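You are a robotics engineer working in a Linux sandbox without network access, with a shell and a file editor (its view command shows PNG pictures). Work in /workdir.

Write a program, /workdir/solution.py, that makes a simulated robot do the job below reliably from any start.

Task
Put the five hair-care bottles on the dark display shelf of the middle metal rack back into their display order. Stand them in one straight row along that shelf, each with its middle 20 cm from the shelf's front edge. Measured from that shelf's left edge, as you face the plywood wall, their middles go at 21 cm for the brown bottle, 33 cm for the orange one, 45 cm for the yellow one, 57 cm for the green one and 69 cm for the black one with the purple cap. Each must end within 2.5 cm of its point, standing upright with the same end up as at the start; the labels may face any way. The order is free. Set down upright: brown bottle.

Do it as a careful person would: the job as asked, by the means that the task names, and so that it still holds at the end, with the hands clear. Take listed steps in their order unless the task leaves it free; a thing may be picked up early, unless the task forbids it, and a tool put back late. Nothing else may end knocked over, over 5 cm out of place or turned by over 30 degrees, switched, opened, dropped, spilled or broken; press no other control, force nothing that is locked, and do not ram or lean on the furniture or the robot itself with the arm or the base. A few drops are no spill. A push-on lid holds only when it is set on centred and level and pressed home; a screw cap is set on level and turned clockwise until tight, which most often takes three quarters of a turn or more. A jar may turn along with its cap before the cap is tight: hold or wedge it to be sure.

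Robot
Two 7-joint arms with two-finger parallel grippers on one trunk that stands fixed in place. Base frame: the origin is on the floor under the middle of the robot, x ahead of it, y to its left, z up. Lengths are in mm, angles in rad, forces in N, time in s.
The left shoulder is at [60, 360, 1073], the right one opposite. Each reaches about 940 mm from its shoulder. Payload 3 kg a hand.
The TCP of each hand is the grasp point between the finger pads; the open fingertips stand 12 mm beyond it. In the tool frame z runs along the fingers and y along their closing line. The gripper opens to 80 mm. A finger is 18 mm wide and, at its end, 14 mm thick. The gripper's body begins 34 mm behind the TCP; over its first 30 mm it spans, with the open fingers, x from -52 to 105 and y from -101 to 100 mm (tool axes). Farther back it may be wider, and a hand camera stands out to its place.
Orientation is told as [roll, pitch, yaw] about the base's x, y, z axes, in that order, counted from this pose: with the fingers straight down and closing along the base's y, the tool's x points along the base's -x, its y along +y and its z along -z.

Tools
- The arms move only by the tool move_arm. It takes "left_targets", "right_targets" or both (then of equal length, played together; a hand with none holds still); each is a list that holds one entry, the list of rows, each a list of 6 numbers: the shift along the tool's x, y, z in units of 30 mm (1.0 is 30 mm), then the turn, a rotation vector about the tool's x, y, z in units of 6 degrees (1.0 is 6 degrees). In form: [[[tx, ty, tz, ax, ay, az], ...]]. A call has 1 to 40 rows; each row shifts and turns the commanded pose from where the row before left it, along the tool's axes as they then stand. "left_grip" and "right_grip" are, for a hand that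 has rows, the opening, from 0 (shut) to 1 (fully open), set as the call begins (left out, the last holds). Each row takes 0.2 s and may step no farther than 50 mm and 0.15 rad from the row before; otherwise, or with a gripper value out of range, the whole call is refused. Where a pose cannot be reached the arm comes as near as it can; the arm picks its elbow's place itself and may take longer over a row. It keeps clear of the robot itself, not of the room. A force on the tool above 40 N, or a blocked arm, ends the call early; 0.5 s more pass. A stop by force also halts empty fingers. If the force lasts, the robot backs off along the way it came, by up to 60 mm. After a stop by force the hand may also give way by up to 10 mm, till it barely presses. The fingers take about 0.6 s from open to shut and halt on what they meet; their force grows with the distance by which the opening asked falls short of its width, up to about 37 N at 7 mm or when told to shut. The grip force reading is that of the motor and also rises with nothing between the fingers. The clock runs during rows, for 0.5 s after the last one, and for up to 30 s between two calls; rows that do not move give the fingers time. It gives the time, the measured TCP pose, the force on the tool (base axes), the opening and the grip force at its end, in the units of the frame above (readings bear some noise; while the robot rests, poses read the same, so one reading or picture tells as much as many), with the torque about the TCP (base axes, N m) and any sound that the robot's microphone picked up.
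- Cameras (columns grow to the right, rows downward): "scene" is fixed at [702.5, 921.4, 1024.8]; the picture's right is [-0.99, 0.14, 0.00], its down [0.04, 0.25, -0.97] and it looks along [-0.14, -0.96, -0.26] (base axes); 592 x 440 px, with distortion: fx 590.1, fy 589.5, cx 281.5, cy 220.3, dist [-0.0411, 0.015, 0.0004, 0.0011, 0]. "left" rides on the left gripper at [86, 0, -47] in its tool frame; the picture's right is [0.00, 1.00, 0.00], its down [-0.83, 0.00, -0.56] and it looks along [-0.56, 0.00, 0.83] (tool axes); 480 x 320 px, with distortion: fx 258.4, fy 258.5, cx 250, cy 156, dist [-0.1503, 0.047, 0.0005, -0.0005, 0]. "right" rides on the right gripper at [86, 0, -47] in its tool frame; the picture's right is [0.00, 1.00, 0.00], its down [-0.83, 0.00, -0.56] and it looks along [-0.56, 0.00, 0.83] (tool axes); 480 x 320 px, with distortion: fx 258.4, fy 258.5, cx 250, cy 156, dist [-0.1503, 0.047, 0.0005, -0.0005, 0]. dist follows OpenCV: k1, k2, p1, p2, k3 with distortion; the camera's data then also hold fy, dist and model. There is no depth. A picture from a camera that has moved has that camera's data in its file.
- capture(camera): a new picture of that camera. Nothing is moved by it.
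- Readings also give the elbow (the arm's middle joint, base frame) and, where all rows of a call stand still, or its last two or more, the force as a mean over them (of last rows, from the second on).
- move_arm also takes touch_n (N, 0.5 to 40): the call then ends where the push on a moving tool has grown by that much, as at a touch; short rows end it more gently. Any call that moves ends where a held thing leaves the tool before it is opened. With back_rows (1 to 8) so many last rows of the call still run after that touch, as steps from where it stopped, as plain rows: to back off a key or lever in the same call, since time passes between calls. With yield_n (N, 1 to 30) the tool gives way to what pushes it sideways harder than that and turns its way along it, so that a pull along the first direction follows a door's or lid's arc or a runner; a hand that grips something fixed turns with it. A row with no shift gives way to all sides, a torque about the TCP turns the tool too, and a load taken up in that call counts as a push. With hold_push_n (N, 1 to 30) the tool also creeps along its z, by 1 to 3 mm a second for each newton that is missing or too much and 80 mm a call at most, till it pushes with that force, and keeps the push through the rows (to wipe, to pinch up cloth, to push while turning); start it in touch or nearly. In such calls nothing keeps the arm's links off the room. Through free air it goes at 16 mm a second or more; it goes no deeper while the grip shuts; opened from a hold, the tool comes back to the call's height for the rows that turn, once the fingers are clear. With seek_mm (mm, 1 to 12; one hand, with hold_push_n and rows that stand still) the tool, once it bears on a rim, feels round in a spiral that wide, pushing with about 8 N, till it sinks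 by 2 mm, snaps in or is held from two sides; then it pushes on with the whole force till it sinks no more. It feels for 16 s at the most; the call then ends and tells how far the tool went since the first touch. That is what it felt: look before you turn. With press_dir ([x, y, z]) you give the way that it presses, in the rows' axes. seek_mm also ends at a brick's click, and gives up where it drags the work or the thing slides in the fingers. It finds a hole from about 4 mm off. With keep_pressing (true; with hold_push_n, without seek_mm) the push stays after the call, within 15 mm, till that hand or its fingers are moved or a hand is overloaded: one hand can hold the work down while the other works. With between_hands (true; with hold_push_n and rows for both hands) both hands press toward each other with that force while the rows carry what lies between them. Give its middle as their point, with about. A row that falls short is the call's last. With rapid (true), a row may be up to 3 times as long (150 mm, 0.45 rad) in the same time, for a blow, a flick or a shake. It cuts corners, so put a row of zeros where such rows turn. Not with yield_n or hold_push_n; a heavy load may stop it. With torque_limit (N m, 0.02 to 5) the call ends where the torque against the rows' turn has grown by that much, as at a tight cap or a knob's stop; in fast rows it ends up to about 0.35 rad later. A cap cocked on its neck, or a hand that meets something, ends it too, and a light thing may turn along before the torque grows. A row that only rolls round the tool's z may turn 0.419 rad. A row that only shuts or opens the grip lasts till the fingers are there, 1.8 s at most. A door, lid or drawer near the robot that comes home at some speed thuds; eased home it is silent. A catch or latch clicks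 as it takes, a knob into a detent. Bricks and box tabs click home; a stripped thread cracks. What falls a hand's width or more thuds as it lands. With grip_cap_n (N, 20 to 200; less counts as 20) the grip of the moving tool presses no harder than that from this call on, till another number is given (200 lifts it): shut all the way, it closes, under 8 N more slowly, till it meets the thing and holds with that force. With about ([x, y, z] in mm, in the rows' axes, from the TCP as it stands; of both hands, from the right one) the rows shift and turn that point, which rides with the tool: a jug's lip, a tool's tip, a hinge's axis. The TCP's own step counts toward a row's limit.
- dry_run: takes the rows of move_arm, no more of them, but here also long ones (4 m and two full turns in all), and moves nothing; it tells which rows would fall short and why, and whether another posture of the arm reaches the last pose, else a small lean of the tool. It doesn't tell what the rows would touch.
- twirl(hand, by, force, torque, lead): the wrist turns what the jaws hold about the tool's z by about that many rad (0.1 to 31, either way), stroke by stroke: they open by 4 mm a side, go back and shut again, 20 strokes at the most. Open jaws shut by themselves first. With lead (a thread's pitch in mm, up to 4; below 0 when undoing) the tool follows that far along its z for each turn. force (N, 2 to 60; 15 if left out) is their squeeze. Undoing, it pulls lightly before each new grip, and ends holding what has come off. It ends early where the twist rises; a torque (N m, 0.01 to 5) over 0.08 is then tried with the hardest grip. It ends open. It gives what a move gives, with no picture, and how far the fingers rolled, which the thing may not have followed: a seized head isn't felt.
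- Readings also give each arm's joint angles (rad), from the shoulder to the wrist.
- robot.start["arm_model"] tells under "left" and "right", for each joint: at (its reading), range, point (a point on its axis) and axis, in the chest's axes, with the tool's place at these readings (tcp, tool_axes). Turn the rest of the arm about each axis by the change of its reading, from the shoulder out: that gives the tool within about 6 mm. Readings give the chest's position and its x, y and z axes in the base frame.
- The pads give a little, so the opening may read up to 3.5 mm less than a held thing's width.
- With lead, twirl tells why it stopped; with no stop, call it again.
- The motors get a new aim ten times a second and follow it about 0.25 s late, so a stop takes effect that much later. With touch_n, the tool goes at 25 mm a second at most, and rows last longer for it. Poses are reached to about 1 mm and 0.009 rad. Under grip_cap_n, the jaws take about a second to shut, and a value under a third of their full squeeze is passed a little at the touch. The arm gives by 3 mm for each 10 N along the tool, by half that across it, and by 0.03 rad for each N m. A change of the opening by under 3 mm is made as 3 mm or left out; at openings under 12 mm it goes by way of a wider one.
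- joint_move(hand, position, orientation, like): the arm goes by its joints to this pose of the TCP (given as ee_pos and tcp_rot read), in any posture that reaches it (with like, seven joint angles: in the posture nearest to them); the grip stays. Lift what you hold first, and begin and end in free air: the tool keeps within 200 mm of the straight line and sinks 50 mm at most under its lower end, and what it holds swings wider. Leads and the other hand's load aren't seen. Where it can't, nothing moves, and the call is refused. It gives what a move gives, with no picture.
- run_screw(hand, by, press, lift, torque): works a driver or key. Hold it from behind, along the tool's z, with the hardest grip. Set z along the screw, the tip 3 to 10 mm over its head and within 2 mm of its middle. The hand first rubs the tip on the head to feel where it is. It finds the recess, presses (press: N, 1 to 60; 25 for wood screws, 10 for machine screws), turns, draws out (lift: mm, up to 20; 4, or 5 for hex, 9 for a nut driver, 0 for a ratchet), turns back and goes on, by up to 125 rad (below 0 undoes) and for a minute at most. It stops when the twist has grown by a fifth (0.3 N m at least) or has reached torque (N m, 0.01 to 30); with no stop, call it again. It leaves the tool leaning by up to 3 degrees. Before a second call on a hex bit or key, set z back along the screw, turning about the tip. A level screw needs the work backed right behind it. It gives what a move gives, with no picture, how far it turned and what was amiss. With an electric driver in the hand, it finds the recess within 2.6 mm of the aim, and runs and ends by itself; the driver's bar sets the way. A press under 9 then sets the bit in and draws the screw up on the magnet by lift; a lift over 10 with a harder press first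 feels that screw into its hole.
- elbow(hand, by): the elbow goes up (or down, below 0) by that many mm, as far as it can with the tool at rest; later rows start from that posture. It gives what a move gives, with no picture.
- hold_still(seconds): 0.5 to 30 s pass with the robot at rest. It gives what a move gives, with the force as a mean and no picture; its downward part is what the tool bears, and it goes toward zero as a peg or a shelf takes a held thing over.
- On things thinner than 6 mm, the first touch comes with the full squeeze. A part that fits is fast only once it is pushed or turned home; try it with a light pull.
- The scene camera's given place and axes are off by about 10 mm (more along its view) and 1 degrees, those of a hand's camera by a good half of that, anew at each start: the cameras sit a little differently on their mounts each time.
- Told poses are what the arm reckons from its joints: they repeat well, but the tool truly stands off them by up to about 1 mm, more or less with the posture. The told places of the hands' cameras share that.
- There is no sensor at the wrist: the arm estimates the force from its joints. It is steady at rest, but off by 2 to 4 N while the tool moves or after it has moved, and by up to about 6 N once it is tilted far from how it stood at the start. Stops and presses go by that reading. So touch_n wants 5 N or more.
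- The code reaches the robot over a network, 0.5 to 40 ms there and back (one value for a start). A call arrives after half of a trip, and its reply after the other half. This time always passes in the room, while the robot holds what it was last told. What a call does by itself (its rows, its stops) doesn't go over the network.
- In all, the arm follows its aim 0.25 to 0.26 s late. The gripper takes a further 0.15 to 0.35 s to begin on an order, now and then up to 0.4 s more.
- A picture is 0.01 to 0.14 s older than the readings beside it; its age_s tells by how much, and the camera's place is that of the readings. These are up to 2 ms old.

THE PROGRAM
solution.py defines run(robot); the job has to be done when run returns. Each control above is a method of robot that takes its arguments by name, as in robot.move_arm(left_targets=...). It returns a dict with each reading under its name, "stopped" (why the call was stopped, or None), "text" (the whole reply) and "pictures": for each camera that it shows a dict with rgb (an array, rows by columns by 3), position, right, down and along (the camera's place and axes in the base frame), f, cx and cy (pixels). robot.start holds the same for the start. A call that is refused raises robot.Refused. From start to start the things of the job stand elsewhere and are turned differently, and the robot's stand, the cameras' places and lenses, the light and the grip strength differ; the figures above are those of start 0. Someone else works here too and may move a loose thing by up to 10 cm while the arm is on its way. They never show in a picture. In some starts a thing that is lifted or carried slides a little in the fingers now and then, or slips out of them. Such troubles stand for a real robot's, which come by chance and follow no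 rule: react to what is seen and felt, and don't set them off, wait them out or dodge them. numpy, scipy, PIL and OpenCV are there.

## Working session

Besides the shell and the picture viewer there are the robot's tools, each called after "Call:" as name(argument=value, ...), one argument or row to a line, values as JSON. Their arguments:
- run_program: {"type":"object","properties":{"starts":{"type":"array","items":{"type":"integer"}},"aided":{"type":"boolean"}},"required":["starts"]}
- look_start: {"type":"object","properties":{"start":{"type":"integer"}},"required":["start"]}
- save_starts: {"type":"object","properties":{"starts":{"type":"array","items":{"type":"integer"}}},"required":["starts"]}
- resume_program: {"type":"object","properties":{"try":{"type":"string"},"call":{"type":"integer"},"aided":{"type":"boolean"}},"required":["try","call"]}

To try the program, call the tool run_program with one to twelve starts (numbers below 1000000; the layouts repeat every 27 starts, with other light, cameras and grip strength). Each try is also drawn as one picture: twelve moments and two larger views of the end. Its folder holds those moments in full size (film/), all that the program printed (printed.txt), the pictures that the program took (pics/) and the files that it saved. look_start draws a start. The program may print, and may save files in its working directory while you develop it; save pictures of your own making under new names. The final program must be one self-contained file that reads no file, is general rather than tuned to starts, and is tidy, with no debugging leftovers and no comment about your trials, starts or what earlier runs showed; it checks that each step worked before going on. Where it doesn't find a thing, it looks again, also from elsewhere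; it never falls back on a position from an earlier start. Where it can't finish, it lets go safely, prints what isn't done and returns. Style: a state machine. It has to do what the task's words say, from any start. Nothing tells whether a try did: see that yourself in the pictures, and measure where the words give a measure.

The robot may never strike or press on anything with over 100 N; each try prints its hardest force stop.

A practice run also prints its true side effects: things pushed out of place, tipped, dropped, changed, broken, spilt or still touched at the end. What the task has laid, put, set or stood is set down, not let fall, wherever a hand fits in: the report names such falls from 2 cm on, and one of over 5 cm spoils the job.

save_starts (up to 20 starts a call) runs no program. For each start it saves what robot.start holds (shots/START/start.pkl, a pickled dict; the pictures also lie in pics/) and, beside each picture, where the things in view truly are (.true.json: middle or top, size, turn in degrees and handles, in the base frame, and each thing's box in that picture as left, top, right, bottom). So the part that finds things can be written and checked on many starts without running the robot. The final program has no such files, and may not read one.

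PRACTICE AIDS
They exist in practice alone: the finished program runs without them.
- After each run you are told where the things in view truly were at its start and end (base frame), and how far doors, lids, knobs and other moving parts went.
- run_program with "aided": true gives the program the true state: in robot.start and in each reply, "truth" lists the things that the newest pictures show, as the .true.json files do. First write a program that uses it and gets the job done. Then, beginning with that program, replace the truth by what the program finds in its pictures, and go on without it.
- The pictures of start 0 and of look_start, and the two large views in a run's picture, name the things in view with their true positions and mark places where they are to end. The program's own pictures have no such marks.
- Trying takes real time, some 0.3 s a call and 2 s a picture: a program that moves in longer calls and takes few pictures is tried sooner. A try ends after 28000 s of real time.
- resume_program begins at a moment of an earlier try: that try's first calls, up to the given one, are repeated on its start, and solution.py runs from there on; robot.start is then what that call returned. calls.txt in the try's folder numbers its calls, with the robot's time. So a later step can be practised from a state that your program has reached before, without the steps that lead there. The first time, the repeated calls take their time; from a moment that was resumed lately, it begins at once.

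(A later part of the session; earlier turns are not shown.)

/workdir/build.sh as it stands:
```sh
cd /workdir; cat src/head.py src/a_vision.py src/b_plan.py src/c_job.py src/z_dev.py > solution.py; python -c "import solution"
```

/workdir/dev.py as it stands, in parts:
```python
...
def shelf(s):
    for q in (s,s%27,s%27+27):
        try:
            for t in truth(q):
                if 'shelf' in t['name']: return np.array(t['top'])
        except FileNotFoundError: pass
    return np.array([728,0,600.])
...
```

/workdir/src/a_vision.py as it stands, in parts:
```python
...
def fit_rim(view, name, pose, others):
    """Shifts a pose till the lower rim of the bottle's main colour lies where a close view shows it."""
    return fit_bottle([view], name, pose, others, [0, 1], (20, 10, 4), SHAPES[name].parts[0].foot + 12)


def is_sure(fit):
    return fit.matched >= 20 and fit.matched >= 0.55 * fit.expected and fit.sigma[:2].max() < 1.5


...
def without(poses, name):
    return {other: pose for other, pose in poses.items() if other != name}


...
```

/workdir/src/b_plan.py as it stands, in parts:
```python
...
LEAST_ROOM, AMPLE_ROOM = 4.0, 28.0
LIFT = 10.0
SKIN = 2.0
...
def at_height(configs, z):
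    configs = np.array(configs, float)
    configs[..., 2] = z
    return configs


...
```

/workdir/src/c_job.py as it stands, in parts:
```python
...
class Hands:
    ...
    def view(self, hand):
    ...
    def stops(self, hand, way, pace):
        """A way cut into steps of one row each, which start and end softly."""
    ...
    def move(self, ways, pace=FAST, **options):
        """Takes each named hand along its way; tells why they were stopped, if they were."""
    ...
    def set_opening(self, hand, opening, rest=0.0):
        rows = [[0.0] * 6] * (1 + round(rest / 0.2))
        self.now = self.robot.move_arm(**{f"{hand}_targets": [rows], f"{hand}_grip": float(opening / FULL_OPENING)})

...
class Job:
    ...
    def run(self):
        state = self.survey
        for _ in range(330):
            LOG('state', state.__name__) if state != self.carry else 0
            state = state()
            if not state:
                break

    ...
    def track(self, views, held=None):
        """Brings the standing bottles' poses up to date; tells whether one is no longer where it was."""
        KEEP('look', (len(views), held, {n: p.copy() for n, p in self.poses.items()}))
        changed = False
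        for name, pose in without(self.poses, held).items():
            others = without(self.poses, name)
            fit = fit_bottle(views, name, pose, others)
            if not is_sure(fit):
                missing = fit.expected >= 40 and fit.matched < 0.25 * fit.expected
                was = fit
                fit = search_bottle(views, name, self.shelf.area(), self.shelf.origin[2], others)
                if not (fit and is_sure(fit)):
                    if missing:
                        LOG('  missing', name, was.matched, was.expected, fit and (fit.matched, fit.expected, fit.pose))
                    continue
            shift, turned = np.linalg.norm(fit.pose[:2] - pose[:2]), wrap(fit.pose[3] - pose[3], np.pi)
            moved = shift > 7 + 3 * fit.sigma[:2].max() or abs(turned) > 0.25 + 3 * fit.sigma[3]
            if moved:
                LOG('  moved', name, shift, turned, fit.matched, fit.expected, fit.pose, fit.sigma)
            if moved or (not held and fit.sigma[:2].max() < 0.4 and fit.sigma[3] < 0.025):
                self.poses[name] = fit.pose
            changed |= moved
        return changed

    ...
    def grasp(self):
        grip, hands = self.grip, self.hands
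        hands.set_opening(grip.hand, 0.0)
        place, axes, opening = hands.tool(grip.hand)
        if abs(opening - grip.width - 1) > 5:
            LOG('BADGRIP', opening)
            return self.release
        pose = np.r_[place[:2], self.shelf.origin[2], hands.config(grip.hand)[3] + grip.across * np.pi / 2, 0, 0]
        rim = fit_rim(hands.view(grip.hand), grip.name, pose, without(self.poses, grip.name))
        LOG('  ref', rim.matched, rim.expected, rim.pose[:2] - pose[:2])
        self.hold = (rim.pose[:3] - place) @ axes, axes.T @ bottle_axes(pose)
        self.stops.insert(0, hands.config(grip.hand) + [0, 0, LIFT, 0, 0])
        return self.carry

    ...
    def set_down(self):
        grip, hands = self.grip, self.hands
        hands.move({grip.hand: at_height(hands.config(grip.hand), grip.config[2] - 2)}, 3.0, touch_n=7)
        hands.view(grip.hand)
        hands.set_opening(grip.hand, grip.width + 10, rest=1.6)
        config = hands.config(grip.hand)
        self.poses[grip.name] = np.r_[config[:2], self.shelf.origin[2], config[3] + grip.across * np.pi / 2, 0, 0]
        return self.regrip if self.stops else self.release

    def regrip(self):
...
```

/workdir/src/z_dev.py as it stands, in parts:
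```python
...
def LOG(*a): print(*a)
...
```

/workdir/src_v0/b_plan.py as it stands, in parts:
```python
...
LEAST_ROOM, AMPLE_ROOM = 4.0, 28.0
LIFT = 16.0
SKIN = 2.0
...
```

```bash
cd /workdir; f=runs/009_start0/out.txt; grep -c . $f; grep -e '^plan' -e '^SL' -e BAD -e '^before' -e swivel -e missing -e moved $f | cut -c1-170 | uniq -c | head -70
```

```text
788
      1 before left [ 0.19 -0.04  0.18  2.19  0.06  1.11  0.34]
      1 before right [ 0.92 -0.04 -0.54  2.19  0.03  1.11  0.37]
      1 before right [ 0.52 -0.03 -0.14  2.19  0.05  1.11  0.35]
      1 before right [ 0.52 -0.04 -0.14  2.19  0.05  1.11  0.35]
      1 swivel left 1.6
      1 swivel right 9.0
      1 plan ('right', 'black', array([ 667.76, -168.52,  791.06,   -0.01,    0.  ]), False, True, [[750.0, -239.0, -0.0]])
      1 plan ('left', 'yellow', array([592.46,  70.35, 785.06,   0.21,   0.  ]), False, True, [[750.0, 1.0, -0.1]])
      1 plan ('left', 'orange', array([666.22, 282.05, 785.06,  -1.36,   0.  ]), False, True, [[750.0, 213.0, -0.8], [750.0, 121.0, 0.5]])
      1   moved brown 11.14634581638675 1.166103965941585 21 28 [674.82 160.42 600.06  -0.18   0.     0.  ] [0.42 1.49 0.   0.18 0.   0.  ]
      1   moved brown 9.594804322184004 -1.2389308776008112 75 103 [668.15 153.52 600.06  -1.42   0.     0.  ] [0.2  0.54 0.   0.02 0.   0.  ]
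      1 plan ('left', 'orange', array([699.02, 254.75, 785.06,  -1.18,   0.  ]), False, True, [[750.0, 213.0, -0.7], [750.0, 121.0, 0.4]])
      1   moved brown 10.510419242596882 1.401017096825738 22 27 [674.49 161.91 600.06  -0.01   0.     0.  ] [0.46 1.17 0.   0.12 0.   0.  ]
      1   moved brown 11.706401064135711 -1.2730789994860108 77 107 [666.87 153.01 600.06  -1.29   0.     0.  ] [0.23 0.46 0.   0.03 0.   0.  ]
      1 plan ('left', 'orange', array([698.72, 254.72, 785.06,  -1.18,   0.  ]), False, True, [[750.0, 213.0, -0.9], [750.0, 121.0, 0.4]])
      1   moved brown 12.073282063880802 1.3627962062403123 23 26 [674.26 162.57 600.06   0.08   0.     0.  ] [0.3  1.22 0.   0.13 0.   0.  ]
      1   moved brown 11.339747963208799 -1.4107174295215885 74 105 [667.61 153.38 600.06  -1.34   0.     0.  ] [0.22 0.47 0.   0.02 0.   0.  ]
      1 plan ('left', 'orange', array([699.07, 255.14, 785.06,  -1.19,   0.  ]), False, True, [[750.0, 213.0, -0.9], [750.0, 121.0, 0.4]])
      1   moved brown 11.003838540016035 1.3261644411780473 22 27 [674.43 162.02 600.06  -0.01   0.     0.  ] [0.46 1.27 0.   0.13 0.   0.  ]
      1   moved brown 11.283145310260785 -1.2723749721917905 78 105 [667.28 153.29 600.06  -1.28   0.     0.  ] [0.22 0.48 0.   0.02 0.   0.  ]
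      1 plan ('left', 'orange', array([698.97, 254.79, 785.06,  -1.19,   0.  ]), False, True, [[750.0, 213.0, -0.9], [750.0, 121.0, 0.4]])
      1   moved brown 11.20267553777565 1.3119229215386796 22 27 [674.1  162.17 600.06   0.03   0.     0.  ] [0.33 1.17 0.   0.12 0.   0.  ]
      1   moved brown 10.959101703193005 -1.4574090472358892 77 106 [667.75 153.24 600.06  -1.43   0.     0.  ] [0.18 0.47 0.   0.02 0.   0.  ]
      1 plan ('left', 'orange', array([698.66, 254.69, 785.06,  -1.19,   0.  ]), False, True, [[750.0, 213.0, -0.9], [750.0, 121.0, 0.4]])
      1   moved brown 10.950008720419394 1.41203887292244 22 27 [674.18 162.1  600.06  -0.02   0.     0.  ] [0.46 1.19 0.   0.13 0.   0.  ]
      1   moved brown 10.755864269961299 -1.4209281451439821 77 103 [668.07 153.25 600.06   1.71   0.     0.  ] [0.22 0.58 0.   0.02 0.   0.  ]
      1 plan ('left', 'orange', array([698.94, 255.11, 785.06,  -1.18,   0.  ]), False, True, [[750.0, 213.0, -0.7], [750.0, 121.0, 0.4]])
      1   moved brown 10.631320445235566 1.425505989891529 21 38 [674.48 161.74 600.06  -0.01   0.     0.  ] [0.43 1.31 0.   0.13 0.   0.  ]
      1   moved brown 10.333998333334396 -1.3559381220661508 68 102 [667.9  153.77 600.06  -1.37   0.     0.  ] [0.22 0.63 0.   0.02 0.   0.  ]
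      1 plan ('left', 'orange', array([698.82, 255.39, 785.06,  -1.18,   0.  ]), False, True, [[750.0, 213.0, -0.9], [750.0, 121.0, 0.4]])
      1   moved brown 10.401520561378119 1.4151040685057792 21 27 [674.25 162.   600.06   0.05   0.     0.  ] [0.32 1.11 0.   0.13 0.   0.  ]
      1   moved brown 10.212687325910451 -1.4636384118498156 76 102 [668.2  153.78 600.06   1.73   0.     0.  ] [0.21 0.56 0.   0.02 0.   0.  ]
      1 plan ('left', 'orange', array([697.99, 256.19, 785.06,  -1.19,   0.  ]), False, True, [[750.0, 213.0, -0.7], [750.0, 121.0, 0.4]])
      1   moved brown 10.480790477692782 1.4170624834914847 22 26 [674.47 162.18 600.06   0.     0.     0.  ] [0.42 1.17 0.   0.12 0.   0.  ]
      1   moved brown 10.771050412436264 -1.4059291028149854 81 105 [667.92 153.63 600.06   1.74   0.     0.  ] [0.23 0.49 0.   0.03 0.   0.  ]
      1 plan ('left', 'orange', array([697.94, 256.45, 785.06,  -1.17,   0.  ]), False, True, [[750.0, 213.0, -0.9], [750.0, 121.0, 0.4]])
      1   moved brown 10.588591133339152 1.41828651304056 22 26 [674.2  162.15 600.06   0.01   0.     0.  ] [0.36 1.21 0.   0.13 0.   0.  ]
      1   moved brown 10.547140139776287 -1.4272459053656181 77 105 [667.94 153.66 600.06   1.73   0.     0.  ] [0.28 0.55 0.   0.04 0.   0.  ]
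      1 plan ('left', 'orange', array([697.96, 256.36, 785.06,  -1.18,   0.  ]), False, True, [[750.0, 213.0, -0.9], [750.0, 121.0, 0.4]])
      1   moved brown 10.611834557762231 1.4353779892988454 21 26 [674.38 162.1  600.06   0.02   0.     0.  ] [0.37 1.27 0.   0.13 0.   0.  ]
      1   moved brown 11.157978142410732 -1.4506957234700657 75 104 [667.77 153.11 600.06   1.71   0.     0.  ] [0.21 0.49 0.   0.02 0.   0.  ]
      1 plan ('left', 'orange', array([697.74, 256.2 , 785.06,  -1.18,   0.  ]), False, True, [[750.0, 213.0, -0.9], [750.0, 121.0, 0.4]])
      1   moved brown 10.84683109297689 1.4272621265913448 23 26 [674.26 161.8  600.06  -0.     0.     0.  ] [0.41 1.16 0.   0.12 0.   0.  ]
      1   moved brown 10.289972820083598 -1.410169621836987 79 106 [668.01 153.63 600.06   1.73   0.     0.  ] [0.26 0.57 0.   0.03 0.   0.  ]
      1 plan ('left', 'orange', array([697.81, 256.27, 785.06,  -1.18,   0.  ]), False, True, [[750.0, 213.0, -0.9], [750.0, 121.0, 0.4]])
      1   moved brown 10.70112843122573 1.4277314350998784 21 27 [674.   162.49 600.06   0.02   0.     0.  ] [0.44 1.36 0.   0.13 0.   0.  ]
      1   moved brown 10.692109936290771 -1.4029788552162277 73 103 [667.88 153.72 600.06  -1.39   0.     0.  ] [0.2  0.51 0.   0.02 0.   0.  ]
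      1 plan ('left', 'orange', array([697.9 , 256.44, 785.06,  -1.19,   0.  ]), False, True, [[750.0, 213.0, -0.9], [750.0, 121.0, 0.4]])
      1   moved brown 10.017787425354406 1.3916292405144262 22 27 [674.11 161.57 600.06   0.01   0.     0.  ] [0.46 1.27 0.   0.13 0.   0.  ]
      1   moved brown 9.64551732437746 -1.409822803226512 75 102 [668.08 154.04 600.06   1.74   0.     0.  ] [0.26 0.61 0.   0.04 0.   0.  ]
      1 plan ('left', 'orange', array([697.63, 256.29, 785.06,  -1.19,   0.  ]), False, True, [[750.0, 213.0, -0.7], [750.0, 121.0, 0.4]])
      1   moved brown 10.2938482012441 1.4698539242679134 20 26 [674.25 162.28 600.06   0.07   0.     0.  ] [0.3  1.1  0.   0.12 0.   0.  ]
      1   moved brown 10.693981806604437 -1.47092127113668 83 106 [668.02 153.59 600.06   1.74   0.     0.  ] [0.23 0.49 0.   0.02 0.   0.  ]
      1 plan ('left', 'orange', array([697.77, 256.34, 785.06,  -1.18,   0.  ]), False, True, [[750.0, 213.0, -0.9], [750.0, 121.0, 0.4]])
      1   moved brown 10.178409239143921 1.3850423171418944 21 26 [674.23 161.66 600.06  -0.02   0.     0.  ] [0.49 1.28 0.   0.12 0.   0.  ]
      1   moved brown 10.329452087693461 -1.4008731680085535 77 105 [667.89 153.5  600.06   1.72   0.     0.  ] [0.2  0.47 0.   0.02 0.   0.  ]
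      1 plan ('left', 'orange', array([697.75, 256.21, 785.06,  -1.19,   0.  ]), False, True, [[750.0, 213.0, -0.9], [750.0, 121.0, 0.4]])
      1   moved brown 10.582003155732112 1.4077119716671773 21 26 [674.52 161.75 600.06  -0.01   0.     0.  ] [0.46 1.2  0.   0.12 0.   0.  ]
      1   moved brown 10.891867881515294 -1.3340441906239027 76 106 [667.74 153.22 600.06  -1.35   0.     0.  ] [0.2  0.47 0.   0.02 0.   0.  ]
      1 plan ('left', 'orange', array([698.08, 256.09, 785.06,  -1.19,   0.  ]), False, True, [[750.0, 213.0, -0.9], [750.0, 121.0, 0.4]])
      1   moved brown 10.407865110581985 1.3051801023261804 22 27 [674.36 161.25 600.06  -0.04   0.     0.  ] [0.51 1.25 0.   0.13 0.   0.  ]
      1 plan ('left', 'orange', array([698.49, 256.62, 785.06,  -1.18,   0.  ]), False, True, [[784.0, 200.0, -1.2], [771.0, 135.0, -1.2], [750.0, 121.0, -1.2]])
      1   moved brown 10.055198844775136 -1.2138455451666612 82 107 [667.66 153.75 600.06  -1.26   0.     0.  ] [0.19 0.52 0.   0.02 0.   0.  ]
      1 plan ('left', 'orange', array([698.47, 256.45, 785.06,  -1.18,   0.  ]), False, True, [[758.0, 200.0, -0.9], [750.0, 121.0, 0.4]])
      1   moved brown 10.889343618145567 1.2603856179152708 21 26 [674.71 162.05 600.06   0.     0.     0.  ] [0.45 1.35 0.   0.14 0.   0.  ]
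      1   moved brown 10.682244474870503 -1.4281068662323504 78 103 [668.08 153.68 600.06   1.72   0.     0.  ] [0.2  0.56 0.   0.02 0.   0.  ]
      1 plan ('left', 'orange', array([699.65, 256.93, 785.06,  -1.18,   0.  ]), False, True, [[750.0, 213.0, -0.9], [750.0, 121.0, 0.4]])
      1   moved brown 9.456226022332714 1.2999806266339258 25 28 [674.15 160.93 600.06  -0.12   0.     0.  ] [0.34 1.49 0.   0.16 0.   0.  ]
      1   moved brown 9.992996813109103 -1.2044084658878647 72 103 [667.46 153.51 600.06  -1.33   0.     0.  ] [0.22 0.59 0.   0.02 0.   0.  ]
      1 plan ('left', 'orange', array([700.04, 257.26, 785.06,  -1.19,   0.  ]), False, True, [[750.0, 213.0, -0.9], [750.0, 121.0, 0.4]])
```

```bash
cd /workdir; f=runs/009_start0/out.txt; grep -e '^SL' -e BAD -e missing -e moved -e regrip $f | grep -v 'moved brown' | cut -c1-150 | head; grep -B9 -A16 -m1 '^SL' $f | cut -c1-150; grep held $f | awk '{print $2"/"$3}' | tr '\n' ' ' | cut -c1-900
```

```text
  missing brown 14 85 (20, 109, array([663.96, 149.96, 600.06,   1.26,   0.  ,   0.  ]))
  missing brown 11 86 (12, 120, array([675.4 , 126.73, 600.06,   0.74,   0.  ,   0.  ]))
  moved green 2.5510320168504754 -0.6318876949481551 31 34 [ 596.41 -285.99  600.06   -0.62    0.      0.  ] [0.45 1.48 0.   0.06 0.   0.  ]
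  moved green 3.1558132996512924 0.5656863474920404 107 129 [ 594.57 -283.43  600.06   -0.05    0.      0.  ] [0.26 0.28 0.   0.02 0.   0.  ]
  moved green 6.559869271575357 -0.5081038285895536 33 34 [ 595.97 -289.75  600.06   -0.57    0.      0.  ] [0.45 1.32 0.   0.07 0.   0.  ]
  moved green 6.414275754893891 0.5080428322468711 105 129 [ 594.83 -283.44  600.06   -0.06    0.      0.  ] [0.26 0.28 0.   0.02 0.   0.  ]
37/57 31/57 36/56 38/56 40/56 41/56 44/57 37/56 40/56 13/18 12/17 14/17 16/17 17/18 18/18 18/18 17/17 17/17 17/17 17/17 17/17 17/17 16/17 17/18 17/18 17/17 17/17 18/18 17/18 17/17 17/17 17/17 16/17 17/17 17/18 17/17 17/17 17/17 17/17 17/17 17/17 17/17 17/17 17/17 0/0 0/0 0/0 18/18 17/17 11/18 11/18 12/17 12/17 13/17 9/18 13/17 14/17 14/17 15/17 15/17 18/18 17/17 18/18 16/18 16/18 15/16 15/16 17/17 16/17 16/16 17/17 15/16 16/16 16/16 16/16 15/16 15/16 16/17 15/17 14/16 
```

```bash
cd /workdir; python - <<'E'
s=open('src/b_plan.py').read()
s=s.replace("LIFT = 10.0","LIFT = 16.0")
open('src/b_plan.py','w').write(s)
s=open('src/a_vision.py').read()
s=s.replace("return fit.matched >= 20 and fit.matched >= 0.55 * fit.expected and fit.sigma[:2].max() < 1.5","return fit.matched >= max(35, 0.55 * fit.expected) and fit.sigma[:2].max() < 1.0")
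s=s.replace('''def is_sure(fit):''','''def search_rim(view, name, pose, others):
    """Finds that rim anywhere within a few centimetres."""
    starts = [pose + [dx, dy, 0, 0, 0, 0] for dx, dy in product((0, -24, 24), repeat=2)]
    return max((fit_rim(view, name, start, others) for start in starts), key=lambda fit: fit.matched)


def is_sure(fit):''')
open('src/a_vision.py','w').write(s)
s=open('src/c_job.py').read()
s=s.replace("moved = shift > 7 + 3 * fit.sigma[:2].max() or abs(turned) > 0.25 + 3 * fit.sigma[3]","moved = shift > 7 + 6 * fit.sigma[:2].max() or abs(turned) > 0.25 + 8 * fit.sigma[3]")
s=s.replace('''        hands.set_opening(grip.hand, grip.width + 10, rest=1.6)
        config = hands.config(grip.hand)
        self.poses[grip.name] = np.r_[config[:2], self.shelf.origin[2], config[3] + grip.across * np.pi / 2, 0, 0]
        return self.regrip if self.stops else self.release
''','''        hands.set_opening(grip.hand, grip.width + 10, rest=1.0)
        return self.steady

    def steady(self):
        grip, hands = self.grip, self.hands
        config = hands.config(grip.hand)
        pose = np.r_[config[:2], self.shelf.origin[2], config[3] + grip.across * np.pi / 2, 0, 0]
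        rim = search_rim(hands.view(grip.hand), grip.name, pose, without(self.poses, grip.name))
        LOG('  steady', rim.matched, rim.expected, rim.pose[:2] - pose[:2])
        if rim.matched >= max(6, 0.45 * rim.expected) and np.linalg.norm(rim.pose[:2] - pose[:2]) > 4:
            pose = rim.pose
            hands.move({grip.hand: np.r_[pose[:2], config[2:]]}, 4.0)
        self.poses[grip.name] = pose
        return self.regrip if self.stops else self.release
''')
s=s.replace("        self.stops.insert(0, hands.config(grip.hand) + [0, 0, LIFT, 0, 0])","        self.stops.insert(0, at_height(hands.config(grip.hand), grip.config[2] + LIFT))")
s=s.replace("range(330)","range(260)")
open('src/c_job.py','w').write(s)
E
sh build.sh
```

```text
(no output)
```

Call:
run_program(
  starts=[0,1,2,3,4,5],
  aided=true,
)

```text
start 0: the program ran to its end; ended at 259 s after 295 calls; force stops 0; side effects: none; picture: runs/010_start0/film.png
truly, at the start (base frame, mm): conditioner bottle middle [592.0, 69.0, 706.0], turned -168.0 degrees; middle rack display shelf top [728.0, 0.0, 600.0], turned -90.0 degrees; conditioner bottle middle [666.0, 281.0, 706.0], turned 102.0 degrees; conditioner bottle middle [666.0, 152.0, 706.0], turned -77.0 degrees; shampoo bottle middle [594.0, -285.0, 703.0], turned 0.0 degrees; shampoo bottle middle [669.0, -169.0, 705.0], turned 0.0 degrees; flip lid middle [594.0, -285.0, 810.0], turned to -0.0 degrees (shut 0.0, open 165.0); flip lid middle [669.0, -169.0, 815.0], turned to -0.0 degrees (shut 0.0, open 165.0); flip lid middle [666.0, 281.0, 605.0], turned to 0.0 degrees (shut 0.0, open 165.0); flip lid middle [666.0, 152.0, 605.0], turned to 0.0 degrees (shut 0.0, open 165.0); flip lid middle [592.0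, 69.0, 605.0], turned to 0.0 degrees (shut 0.0, open 165.0)
truly, at the end (base frame, mm): conditioner bottle middle [750.0, 2.0, 706.0], turned 176.0 degrees; middle rack display shelf top [728.0, 0.0, 600.0], turned -90.0 degrees; conditioner bottle middle [751.0, 123.0, 706.0], turned -154.0 degrees; conditioner bottle middle [751.0, 239.0, 706.0], turned -2.0 degrees; shampoo bottle middle [748.0, -120.0, 703.0], turned -42.0 degrees; shampoo bottle middle [752.0, -238.0, 705.0], turned 0.0 degrees; flip lid middle [752.0, -238.0, 815.0], turned to -0.0 degrees (shut 0.0, open 165.0); flip lid middle [748.0, -120.0, 810.0], turned to -0.0 degrees (shut 0.0, open 165.0)
truly, parts that move: flip lid turns from 0 (shut) to 165 (open) degrees: -0 at the start, -0 to -0 on the way, -0 at the end; flip lid turns from 0 (shut) to 165 (open) degrees: -0 at the start, -0 to -0 on the way, -0 at the end; flip lid turns from 0 (shut) to 165 (open) degrees: 0 at the start, 0 to 0 on the way, 0 at the end; flip lid turns from 0 (shut) to 165 (open) degrees: 0 at the start, 0 to 0 on the way, 0 at the end; flip lid turns from 0 (shut) to 165 (open) degrees: 0 at the start, 0 to 0 on the way, 0 at the end; flip lid turns from 0 (shut) to 165 (open) degrees: -0 at the start, -0 to -0 on the way, -0 at the end; flip lid turns from 0 (shut) to 165 (open) degrees: -0 at the start, -0 to -0 on the way, -0 at the end; flip lid turns from 0 (shut) to 165 (open) degrees: -0 at the start, -0 to -0 on the way, -0 at the end
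SLID green
end {'brown': [1.3, -2.2], 'orange': [0.6, 2.4], 'yellow': [0.4, 0.5], 'green': [-2.0, -1.5], 'black': [0.9, 0.6]}

start 1: the program ran to its end; ended at 325 s after 367 calls; force stops 0; side effects: none; picture: runs/010_start1/film.png
truly, at the start (base frame, mm): conditioner bottle middle [625.0, 84.0, 706.0], turned -66.0 degrees; middle rack display shelf top [728.0, -1.0, 600.0], turned -90.0 degrees; conditioner bottle middle [716.0, 331.0, 706.0], turned 50.0 degrees; conditioner bottle middle [648.0, 226.0, 706.0], turned 136.0 degrees; shampoo bottle middle [586.0, -225.0, 703.0], turned 0.0 degrees; shampoo bottle middle [585.0, -135.0, 705.0], turned 0.0 degrees; flip lid middle [585.0, -135.0, 815.0], turned to -0.0 degrees (shut 0.0, open 165.0); flip lid middle [586.0, -225.0, 810.0], turned to -0.0 degrees (shut 0.0, open 165.0); flip lid middle [648.0, 226.0, 605.0], turned to 0.0 degrees (shut 0.0, open 165.0); flip lid middle [625.0, 84.0, 605.0], turned to 0.0 degrees (shut 0.0, open 165.0)
truly, at the end (base frame, mm): conditioner bottle middle [752.0, 2.0, 706.0], turned -4.0 degrees; middle rack display shelf top [728.0, -1.0, 600.0], turned -90.0 degrees; conditioner bottle middle [751.0, 123.0, 706.0], turned 35.0 degrees; conditioner bottle middle [752.0, 240.0, 706.0], turned 159.0 degrees; shampoo bottle middle [750.0, -117.0, 703.0], turned -44.0 degrees; shampoo bottle middle [750.0, -237.0, 705.0], turned 0.0 degrees; flip lid middle [750.0, -237.0, 815.0], turned to -0.0 degrees (shut 0.0, open 165.0); flip lid middle [750.0, -117.0, 810.0], turned to -0.0 degrees (shut 0.0, open 165.0)
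truly, parts that move: flip lid turns from 0 (shut) to 165 (open) degrees: -0 at the start, -0 to -0 on the way, -0 at the end; flip lid turns from 0 (shut) to 165 (open) degrees: -0 at the start, -0 to -0 on the way, -0 at the end; flip lid turns from 0 (shut) to 165 (open) degrees: 0 at the start, 0 to 0 on the way, 0 at the end; flip lid turns from 0 (shut) to 165 (open) degrees: 0 at the start, 0 to 0 on the way, 0 at the end; flip lid turns from 0 (shut) to 165 (open) degrees: 0 at the start, 0 to 0 on the way, 0 at the end; flip lid turns from 0 (shut) to 165 (open) degrees: 0 at the start, 0 to 0 on the way, 0 at the end; flip lid turns from 0 (shut) to 165 (open) degrees: 0 at the start, 0 to 0 on the way, 0 at the end; flip lid turns from 0 (shut) to 165 (open) degrees: 0 at the start, 0 to 0 on the way, 0 at the end
end {'brown': [1.6, -0.5], 'orange': [1.0, 1.1], 'yellow': [1.1, 0.8], 'green': [-0.2, 0.2], 'black': [0.4, 1.2]}

start 2: the program ran to its end; ended at 254 s after 283 calls; force stops 0; side effects: none; picture: runs/010_start2/film.png
truly, at the start (base frame, mm): conditioner bottle middle [579.0, -80.0, 706.0], turned 156.0 degrees; middle rack display shelf top [728.0, -1.0, 600.0], turned -90.0 degrees; conditioner bottle middle [670.0, 296.0, 706.0], turned -85.0 degrees; conditioner bottle middle [606.0, 78.0, 706.0], turned 77.0 degrees; shampoo bottle middle [682.0, -237.0, 703.0], turned 0.0 degrees; shampoo bottle middle [583.0, -195.0, 705.0], turned 0.0 degrees; flip lid middle [583.0, -195.0, 815.0], turned to -0.0 degrees (shut 0.0, open 165.0); flip lid middle [682.0, -237.0, 810.0], turned to -0.0 degrees (shut 0.0, open 165.0); flip lid middle [579.0, -80.0, 605.0], turned to 0.0 degrees (shut 0.0, open 165.0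); flip lid middle [670.0, 296.0, 605.0], turned to 0.0 degrees (shut 0.0, open 165.0); flip lid middle [606.0, 78.0, 605.0], turned to 0.0 degrees (shut 0.0, open 165.0)
truly, at the end (base frame, mm): conditioner bottle middle [750.0, -1.0, 706.0], turned 174.0 degrees; middle rack display shelf top [728.0, -1.0, 600.0], turned -90.0 degrees; conditioner bottle middle [750.0, 119.0, 706.0], turned -9.0 degrees; conditioner bottle middle [754.0, 241.0, 706.0], turned -178.0 degrees; shampoo bottle middle [751.0, -120.0, 703.0], turned 1.0 degrees; shampoo bottle middle [752.0, -241.0, 705.0], turned 6.0 degrees; flip lid middle [752.0, -241.0, 815.0], turned to -0.0 degrees (shut 0.0, open 165.0); flip lid middle [751.0, -120.0, 810.0], turned to -0.0 degrees (shut 0.0, open 165.0)
truly, parts that move: flip lid turns from 0 (shut) to 165 (open) degrees: -0 at the start, -0 to -0 on the way, -0 at the end; flip lid turns from 0 (shut) to 165 (open) degrees: -0 at the start, -0 to -0 on the way, -0 at the end; flip lid turns from 0 (shut) to 165 (open) degrees: 0 at the start, 0 to 0 on the way, 0 at the end; flip lid turns from 0 (shut) to 165 (open) degrees: 0 at the start, 0 to 0 on the way, 0 at the end; flip lid turns from 0 (shut) to 165 (open) degrees: 0 at the start, 0 to 0 on the way, 0 at the end; flip lid turns from 0 (shut) to 165 (open) degrees: -0 at the start, -0 to -0 on the way, -0 at the end; flip lid turns from 0 (shut) to 165 (open) degrees: -0 at the start, -0 to -0 on the way, -0 at the end; flip lid turns from 0 (shut) to 165 (open) degrees: -0 at the start, -0 to -0 on the way, -0 at the end
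end {'brown': [4.7, 1.9], 'orange': [-0.1, 0.2], 'yellow': [-0.7, -1.2], 'green': [1.4, -0.1], 'black': [1.1, -1.5]}

start 3: the program ran to its end; ended at 224 s after 257 calls; force stops 0; side effects: none; picture: runs/010_start3/film.png
truly, at the start (base frame, mm): conditioner bottle middle [630.0, -32.0, 706.0], turned -18.0 degrees; middle rack display shelf top [728.0, -1.0, 600.0], turned -90.0 degrees; conditioner bottle middle [781.0, 255.0, 706.0], turned -121.0 degrees; conditioner bottle middle [605.0, 189.0, 706.0], turned -142.0 degrees; shampoo bottle middle [673.0, -270.0, 703.0], turned 0.0 degrees; shampoo bottle middle [576.0, -157.0, 705.0], turned 0.0 degrees; flip lid middle [576.0, -157.0, 815.0], turned to -0.0 degrees (shut 0.0, open 165.0); flip lid middle [673.0, -270.0, 810.0], turned to -0.0 degrees (shut 0.0, open 165.0); flip lid middle [605.0, 189.0, 605.0], turned to 0.0 degrees (shut 0.0, open 165.0); flip lid middle [630.0, -33.0, 605.0], turned to 0.0 degrees (shut 0.0, open 165.0); flip lid middle [781.0, 255.0, 605.0], turned to 0.0 degrees (shut 0.0, open 165.0)
truly, at the end (base frame, mm): conditioner bottle middle [751.0, 0.0, 706.0], turned -2.0 degrees; middle rack display shelf top [728.0, -1.0, 600.0], turned -90.0 degrees; conditioner bottle middle [751.0, 119.0, 706.0], turned -179.0 degrees; conditioner bottle middle [751.0, 238.0, 706.0], turned -174.0 degrees; shampoo bottle middle [751.0, -119.0, 703.0], turned 2.0 degrees; shampoo bottle middle [752.0, -239.0, 705.0], turned 1.0 degrees; flip lid middle [752.0, -240.0, 815.0], turned to -0.0 degrees (shut 0.0, open 165.0); flip lid middle [751.0, -119.0, 810.0], turned to -0.0 degrees (shut 0.0, open 165.0)
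truly, parts that move: flip lid turns from 0 (shut) to 165 (open) degrees: -0 at the start, -0 to -0 on the way, -0 at the end; flip lid turns from 0 (shut) to 165 (open) degrees: -0 at the start, -0 to -0 on the way, -0 at the end; flip lid turns from 0 (shut) to 165 (open) degrees: 0 at the start, 0 to 0 on the way, 0 at the end; flip lid turns from 0 (shut) to 165 (open) degrees: 0 at the start, 0 to 0 on the way, 0 at the end; flip lid turns from 0 (shut) to 165 (open) degrees: 0 at the start, 0 to 0 on the way, 0 at the end; flip lid turns from 0 (shut) to 165 (open) degrees: -0 at the start, -0 to -0 on the way, -0 at the end; flip lid turns from 0 (shut) to 165 (open) degrees: -0 at the start, -0 to -0 on the way, -0 at the end; flip lid turns from 0 (shut) to 165 (open) degrees: -0 at the start, -0 to -0 on the way, -0 at the end
end {'brown': [-0.6, -0.9], 'orange': [-1.7, -0.8], 'yellow': [-2.1, -0.6], 'green': [-0.4, 0.8], 'black': [0.0, -1.2]}

start 4: the program ran to its end; ended at 256 s after 297 calls; force stops 0; side effects: none; picture: runs/010_start4/film.png
truly, at the start (base frame, mm): conditioner bottle middle [656.0, 15.0, 706.0], turned 76.0 degrees; middle rack display shelf top [728.0, 0.0, 600.0], turned -90.0 degrees; conditioner bottle middle [795.0, 234.0, 706.0], turned 142.0 degrees; conditioner bottle middle [634.0, 167.0, 706.0], turned -134.0 degrees; shampoo bottle middle [670.0, -264.0, 703.0], turned 0.0 degrees; shampoo bottle middle [647.0, -130.0, 705.0], turned 0.0 degrees; flip lid middle [670.0, -264.0, 810.0], turned to -0.0 degrees (shut 0.0, open 165.0); flip lid middle [647.0, -130.0, 815.0], turned to -0.0 degrees (shut 0.0, open 165.0); flip lid middle [634.0, 167.0, 605.0], turned to 0.0 degrees (shut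 0.0, open 165.0); flip lid middle [656.0, 15.0, 605.0], turned to 0.0 degrees (shut 0.0, open 165.0)
truly, at the end (base frame, mm): conditioner bottle middle [749.0, 7.0, 706.0], turned 4.0 degrees; middle rack display shelf top [728.0, 0.0, 600.0], turned -90.0 degrees; conditioner bottle middle [752.0, 121.0, 706.0], turned -175.0 degrees; conditioner bottle middle [752.0, 241.0, 706.0], turned 179.0 degrees; shampoo bottle middle [750.0, -119.0, 703.0], turned -45.0 degrees; shampoo bottle middle [749.0, -239.0, 705.0], turned -14.0 degrees; flip lid middle [749.0, -239.0, 815.0], turned to -0.0 degrees (shut 0.0, open 165.0); flip lid middle [750.0, -120.0, 810.0], turned to -0.0 degrees (shut 0.0, open 165.0)
truly, parts that move: flip lid turns from 0 (shut) to 165 (open) degrees: -0 at the start, -0 to -0 on the way, -0 at the end; flip lid turns from 0 (shut) to 165 (open) degrees: -0 at the start, -0 to -0 on the way, -0 at the end; flip lid turns from 0 (shut) to 165 (open) degrees: 0 at the start, 0 to 0 on the way, 0 at the end; flip lid turns from 0 (shut) to 165 (open) degrees: 0 at the start, 0 to 0 on the way, 0 at the end; flip lid turns from 0 (shut) to 165 (open) degrees: 0 at the start, 0 to 0 on the way, 0 at the end; flip lid turns from 0 (shut) to 165 (open) degrees: 0 at the start, 0 to 0 on the way, 0 at the end; flip lid turns from 0 (shut) to 165 (open) degrees: 0 at the start, 0 to 0 on the way, 0 at the end; flip lid turns from 0 (shut) to 165 (open) degrees: 0 at the start, 0 to 0 on the way, 0 at the end
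SLID orange
SLID black
SLID yellow
end {'brown': [0.1, 0.3], 'orange': [-0.3, -0.8], 'yellow': [-3.2, 5.6], 'green': [-1.1, -1.4], 'black': [-1.8, -0.8]}

start 5: the program ran to its end; ended at 237 s after 265 calls; force stops 0; side effects: none; picture: runs/010_start5/film.png
truly, at the start (base frame, mm): conditioner bottle middle [673.0, -23.0, 706.0], turned -2.0 degrees; middle rack display shelf top [728.0, 0.0, 600.0], turned -90.0 degrees; conditioner bottle middle [757.0, 266.0, 706.0], turned 86.0 degrees; conditioner bottle middle [656.0, 123.0, 706.0], turned 151.0 degrees; shampoo bottle middle [586.0, -175.0, 703.0], turned 0.0 degrees; shampoo bottle middle [595.0, -81.0, 705.0], turned 0.0 degrees; flip lid middle [586.0, -175.0, 810.0], turned to -0.0 degrees (shut 0.0, open 165.0); flip lid middle [595.0, -81.0, 815.0], turned to -0.0 degrees (shut 0.0, open 165.0); flip lid middle [673.0, -23.0, 605.0], turned to 0.0 degrees (shut 0.0, open 165.0); flip lid middle [757.0, 266.0, 605.0], turned to 0.0 degrees (shut 0.0, open 165.0)
truly, at the end (base frame, mm): conditioner bottle middle [753.0, 2.0, 706.0], turned -2.0 degrees; middle rack display shelf top [728.0, 0.0, 600.0], turned -90.0 degrees; conditioner bottle middle [755.0, 124.0, 706.0], turned 46.0 degrees; conditioner bottle middle [752.0, 240.0, 706.0], turned 177.0 degrees; shampoo bottle middle [751.0, -121.0, 703.0], turned 48.0 degrees; shampoo bottle middle [753.0, -240.0, 705.0], turned -2.0 degrees; flip lid middle [753.0, -240.0, 815.0], turned to -0.0 degrees (shut 0.0, open 165.0); flip lid middle [752.0, -121.0, 810.0], turned to -0.0 degrees (shut 0.0, open 165.0)
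truly, parts that move: flip lid turns from 0 (shut) to 165 (open) degrees: -0 at the start, -0 to -0 on the way, -0 at the end; flip lid turns from 0 (shut) to 165 (open) degrees: -0 at the start, -0 to -0 on the way, -0 at the end; flip lid turns from 0 (shut) to 165 (open) degrees: 0 at the start, 0 to 0 on the way, 0 at the end; flip lid turns from 0 (shut) to 165 (open) degrees: 0 at the start, 0 to 0 on the way, 0 at the end; flip lid turns from 0 (shut) to 165 (open) degrees: 0 at the start, 0 to 0 on the way, 0 at the end; flip lid turns from 0 (shut) to 165 (open) degrees: 0 at the start, 0 to 0 on the way, 0 at the end; flip lid turns from 0 (shut) to 165 (open) degrees: 0 at the start, 0 to 0 on the way, 0 at the end; flip lid turns from 0 (shut) to 165 (open) degrees: 0 at the start, 0 to 0 on the way, 0 at the end
end {'brown': [1.2, -1.5], 'orange': [2.1, 2.9], 'yellow': [1.0, 0.8], 'green': [-0.3, -2.1], 'black': [0.1, -0.5]}
```

```bash
cd /workdir; cat > ev.sh <<'E'
# usage: ev.sh run  -> compact slide events
grep -B${2:-3} -A${3:-14} -e '^SL' -e '^BAD' runs/$1/out.txt | sed -E 's/F\[[^]]*\]//; s/ +/ /g; s/\[ /[/g; s/\{[^}]*\}//' | grep -v '^state' | cut -c1-110
E
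sh ev.sh 010_start0 3 13; echo; sh ev.sh 010_start4 3 13; for s in 0 1 2 3 4 5; do echo S$s; grep -e missing -e moved runs/010_start$s/out.txt | sed -E 's/(\.[0-9]{2})[0-9]+/\1/g; s/ +/ /g' | cut -c1-130 | head -8; done
```

```text
 #249 223.5s r [662.6 -212.1 803.6] [-0.01 0. -0.32] o35.2 g36.7 
 truth sham [660. -220. 704.] yaw -17.0 tilt 5 [600.0, 808.0]
 held 16 17 [-6.65 -11.08]
SLID green
 #252 224.7s  r [662.7 -212.4 803.6] [0. 0.01 -0.33] o35.2 g37.1 TOUCH
 truth sham [661. -219. 704.] yaw -17.0 tilt 4 [600.0, 808.0]
 #254 226.6s  r [662.6 -212.5 803.3] [0.01 0.01 -0.33] o44.2 g0.1 
 truth sham [659. -221. 704.] yaw -18.0 tilt 3 [600.0, 807.0]
 steady 15 17 [-3.12 -12.99]
 #256 228.4s r [659.6 -224.8 802.2] [0. 0. -0.32] o44.2 g0.0 
 truth sham [657. -230. 703.] yaw -17.0 tilt 1 [600.0, 807.0]
 regrip 100 190 [-1.51 -2.94]
 #259 230.0s  r [657.4 -228.8 787.7] [-0. 0. -0.33] o44.2 g0.0 

 #36 43.5s l [785.3 209.3 803.6] [-0. 0. -0.47] o43.3 g30.0 
 truth cond [788. 213. 707.] yaw 150.0 tilt 3 [600.0, 814.0]
 held 19 19 [-0.19 8.58]
SLID orange
 #39 44.7s  l [785.7 209.8 803.4] [0. 0. -0.47] o43.3 g30.1 TOUCH
 truth cond [788. 213. 707.] yaw 150.0 tilt 2 [600.0, 814.0]
 #41 46.8s  l [785. 209.2 803.5] [0. 0. -0.47] o51.4 g0.5 
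 truth cond [789. 214. 707.] yaw 150.0 tilt 1 [600.0, 814.0]
 steady 18 18 [4.58 7.51]
 #43 48.4s l [789.6 217.6 803.6] [0. 0. -0.47] o51.4 g0.1 
 truth cond [790. 217. 706.] yaw 150.0 tilt 0 [600.0, 813.0]
 regrip 117 149 [-0.17 0.84]
 #46 50.0s  l [789.4 217.7 784.7] [0. 0. -0.47] o51.4 g0.0 
--
 #134 126.9s r [656.4 -138.5 807.5] [0.01 -0. -0.04] o35.9 g30.1 
 truth sham [657. -142. 706.] yaw -2.0 tilt 2 [600.0, 812.0]
 held 17 51 [-2.63 0.18]
SLID black
 #137 128.1s  r [656.6 -138. 807.5] [-0.01 0. -0.04] o35.9 g30.1 TOUCH
 truth sham [656. -142. 706.] yaw -2.0 tilt 3 [600.0, 812.0]
 #139 130.2s  r [656.6 -138.1 807. ] [-0. 0. -0.04] o45.9 g0.0 
 truth sham [657. -145. 706.] yaw -1.0 tilt 2 [600.0, 812.0]
 steady 40 45 [-0.37 -5.73]
 #141 131.6s r [656.3 -144.4 806.8] [-0. 0. -0.04] o45.9 g0.0 
 truth sham [656. -150. 706.] yaw -2.0 tilt 1 [600.0, 811.0]
 regrip 75 81 [-0.6 -5.94]
 #144 133.1s  r [655.1 -149.2 791.7] [0. -0.01 -0.04] o45.9 g0.0 
--
 #195 175.8s r [666. 13.7 802.6] [0. 0.01 1.16] o43.7 g29.9 
 truth cond [661. 14. 707.] yaw 71.0 tilt 3 [600.0, 815.0]
 held 7 19 [-7.9 1.21]
SLID yellow
 #198 177.0s  r [665.8 13.9 802.5] [0. 0.01 1.16] o43.7 g30.0 TOUCH
 truth cond [661. 14. 707.] yaw 71.0 tilt 2 [600.0, 814.0]
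 #200 179.2s  r [666.3 13.5 802.5] [0. 0.01 1.16] o51.4 g0.6 
 truth cond [660. 15. 707.] yaw 71.0 tilt 1 [600.0, 814.0]
 steady 8 18 [-8.64 7.07]
 regrip 69 178 [-3.16 1.59]
 #204 180.8s  r [662.6 14.9 785.1] [-0.01 0. 1.16] o51.4 g0.4 
 #205 182.4s  r [662.5 15. 785.3] [-0.01 0. 1.16] o43.7 g29.8 
 ref 5 19 [-5.17 1.82]
S0
 missing brown 23 142 (28, 145, array([668.13, 149.92, 600.25, -1.43, 0. , 0. ]))
S1
 moved orange 4.73 -0.59 76 130 [718.05 327.27 599.24 0.32 0. 0. ] [0.24 0.17 0. 0.01 0. 0. ]
 moved orange 3.88 0.58 85 115 [716.46 330.81 599.24 0.91 0. 0. ] [0.18 0.14 0. 0.01 0. 0. ]
 moved orange 4.11 -0.55 76 133 [718.39 326.79 599.24 0.27 0. 0. ] [0.25 0.18 0. 0.01 0. 0. ]
 moved orange 4.90 0.66 90 114 [716.24 331.19 599.24 -2.21 0. 0. ] [0.18 0.15 0. 0.01 0. 0. ]
 moved orange 4.05 -0.51 73 132 [718.36 326.88 599.24 0.3 0. 0. ] [0.24 0.17 0. 0.02 0. 0. ]
 moved orange 6.94 0.69 70 126 [714.14 332.11 599.24 1.04 0. 0. ] [0.17 0.19 0. 0.01 0. 0. ]
S2
 missing orange 19 77 (36, 75, array([749.27, 117.29, 599.54, -0.5 , 0. , 0. ]))
S3
S4
S5
```

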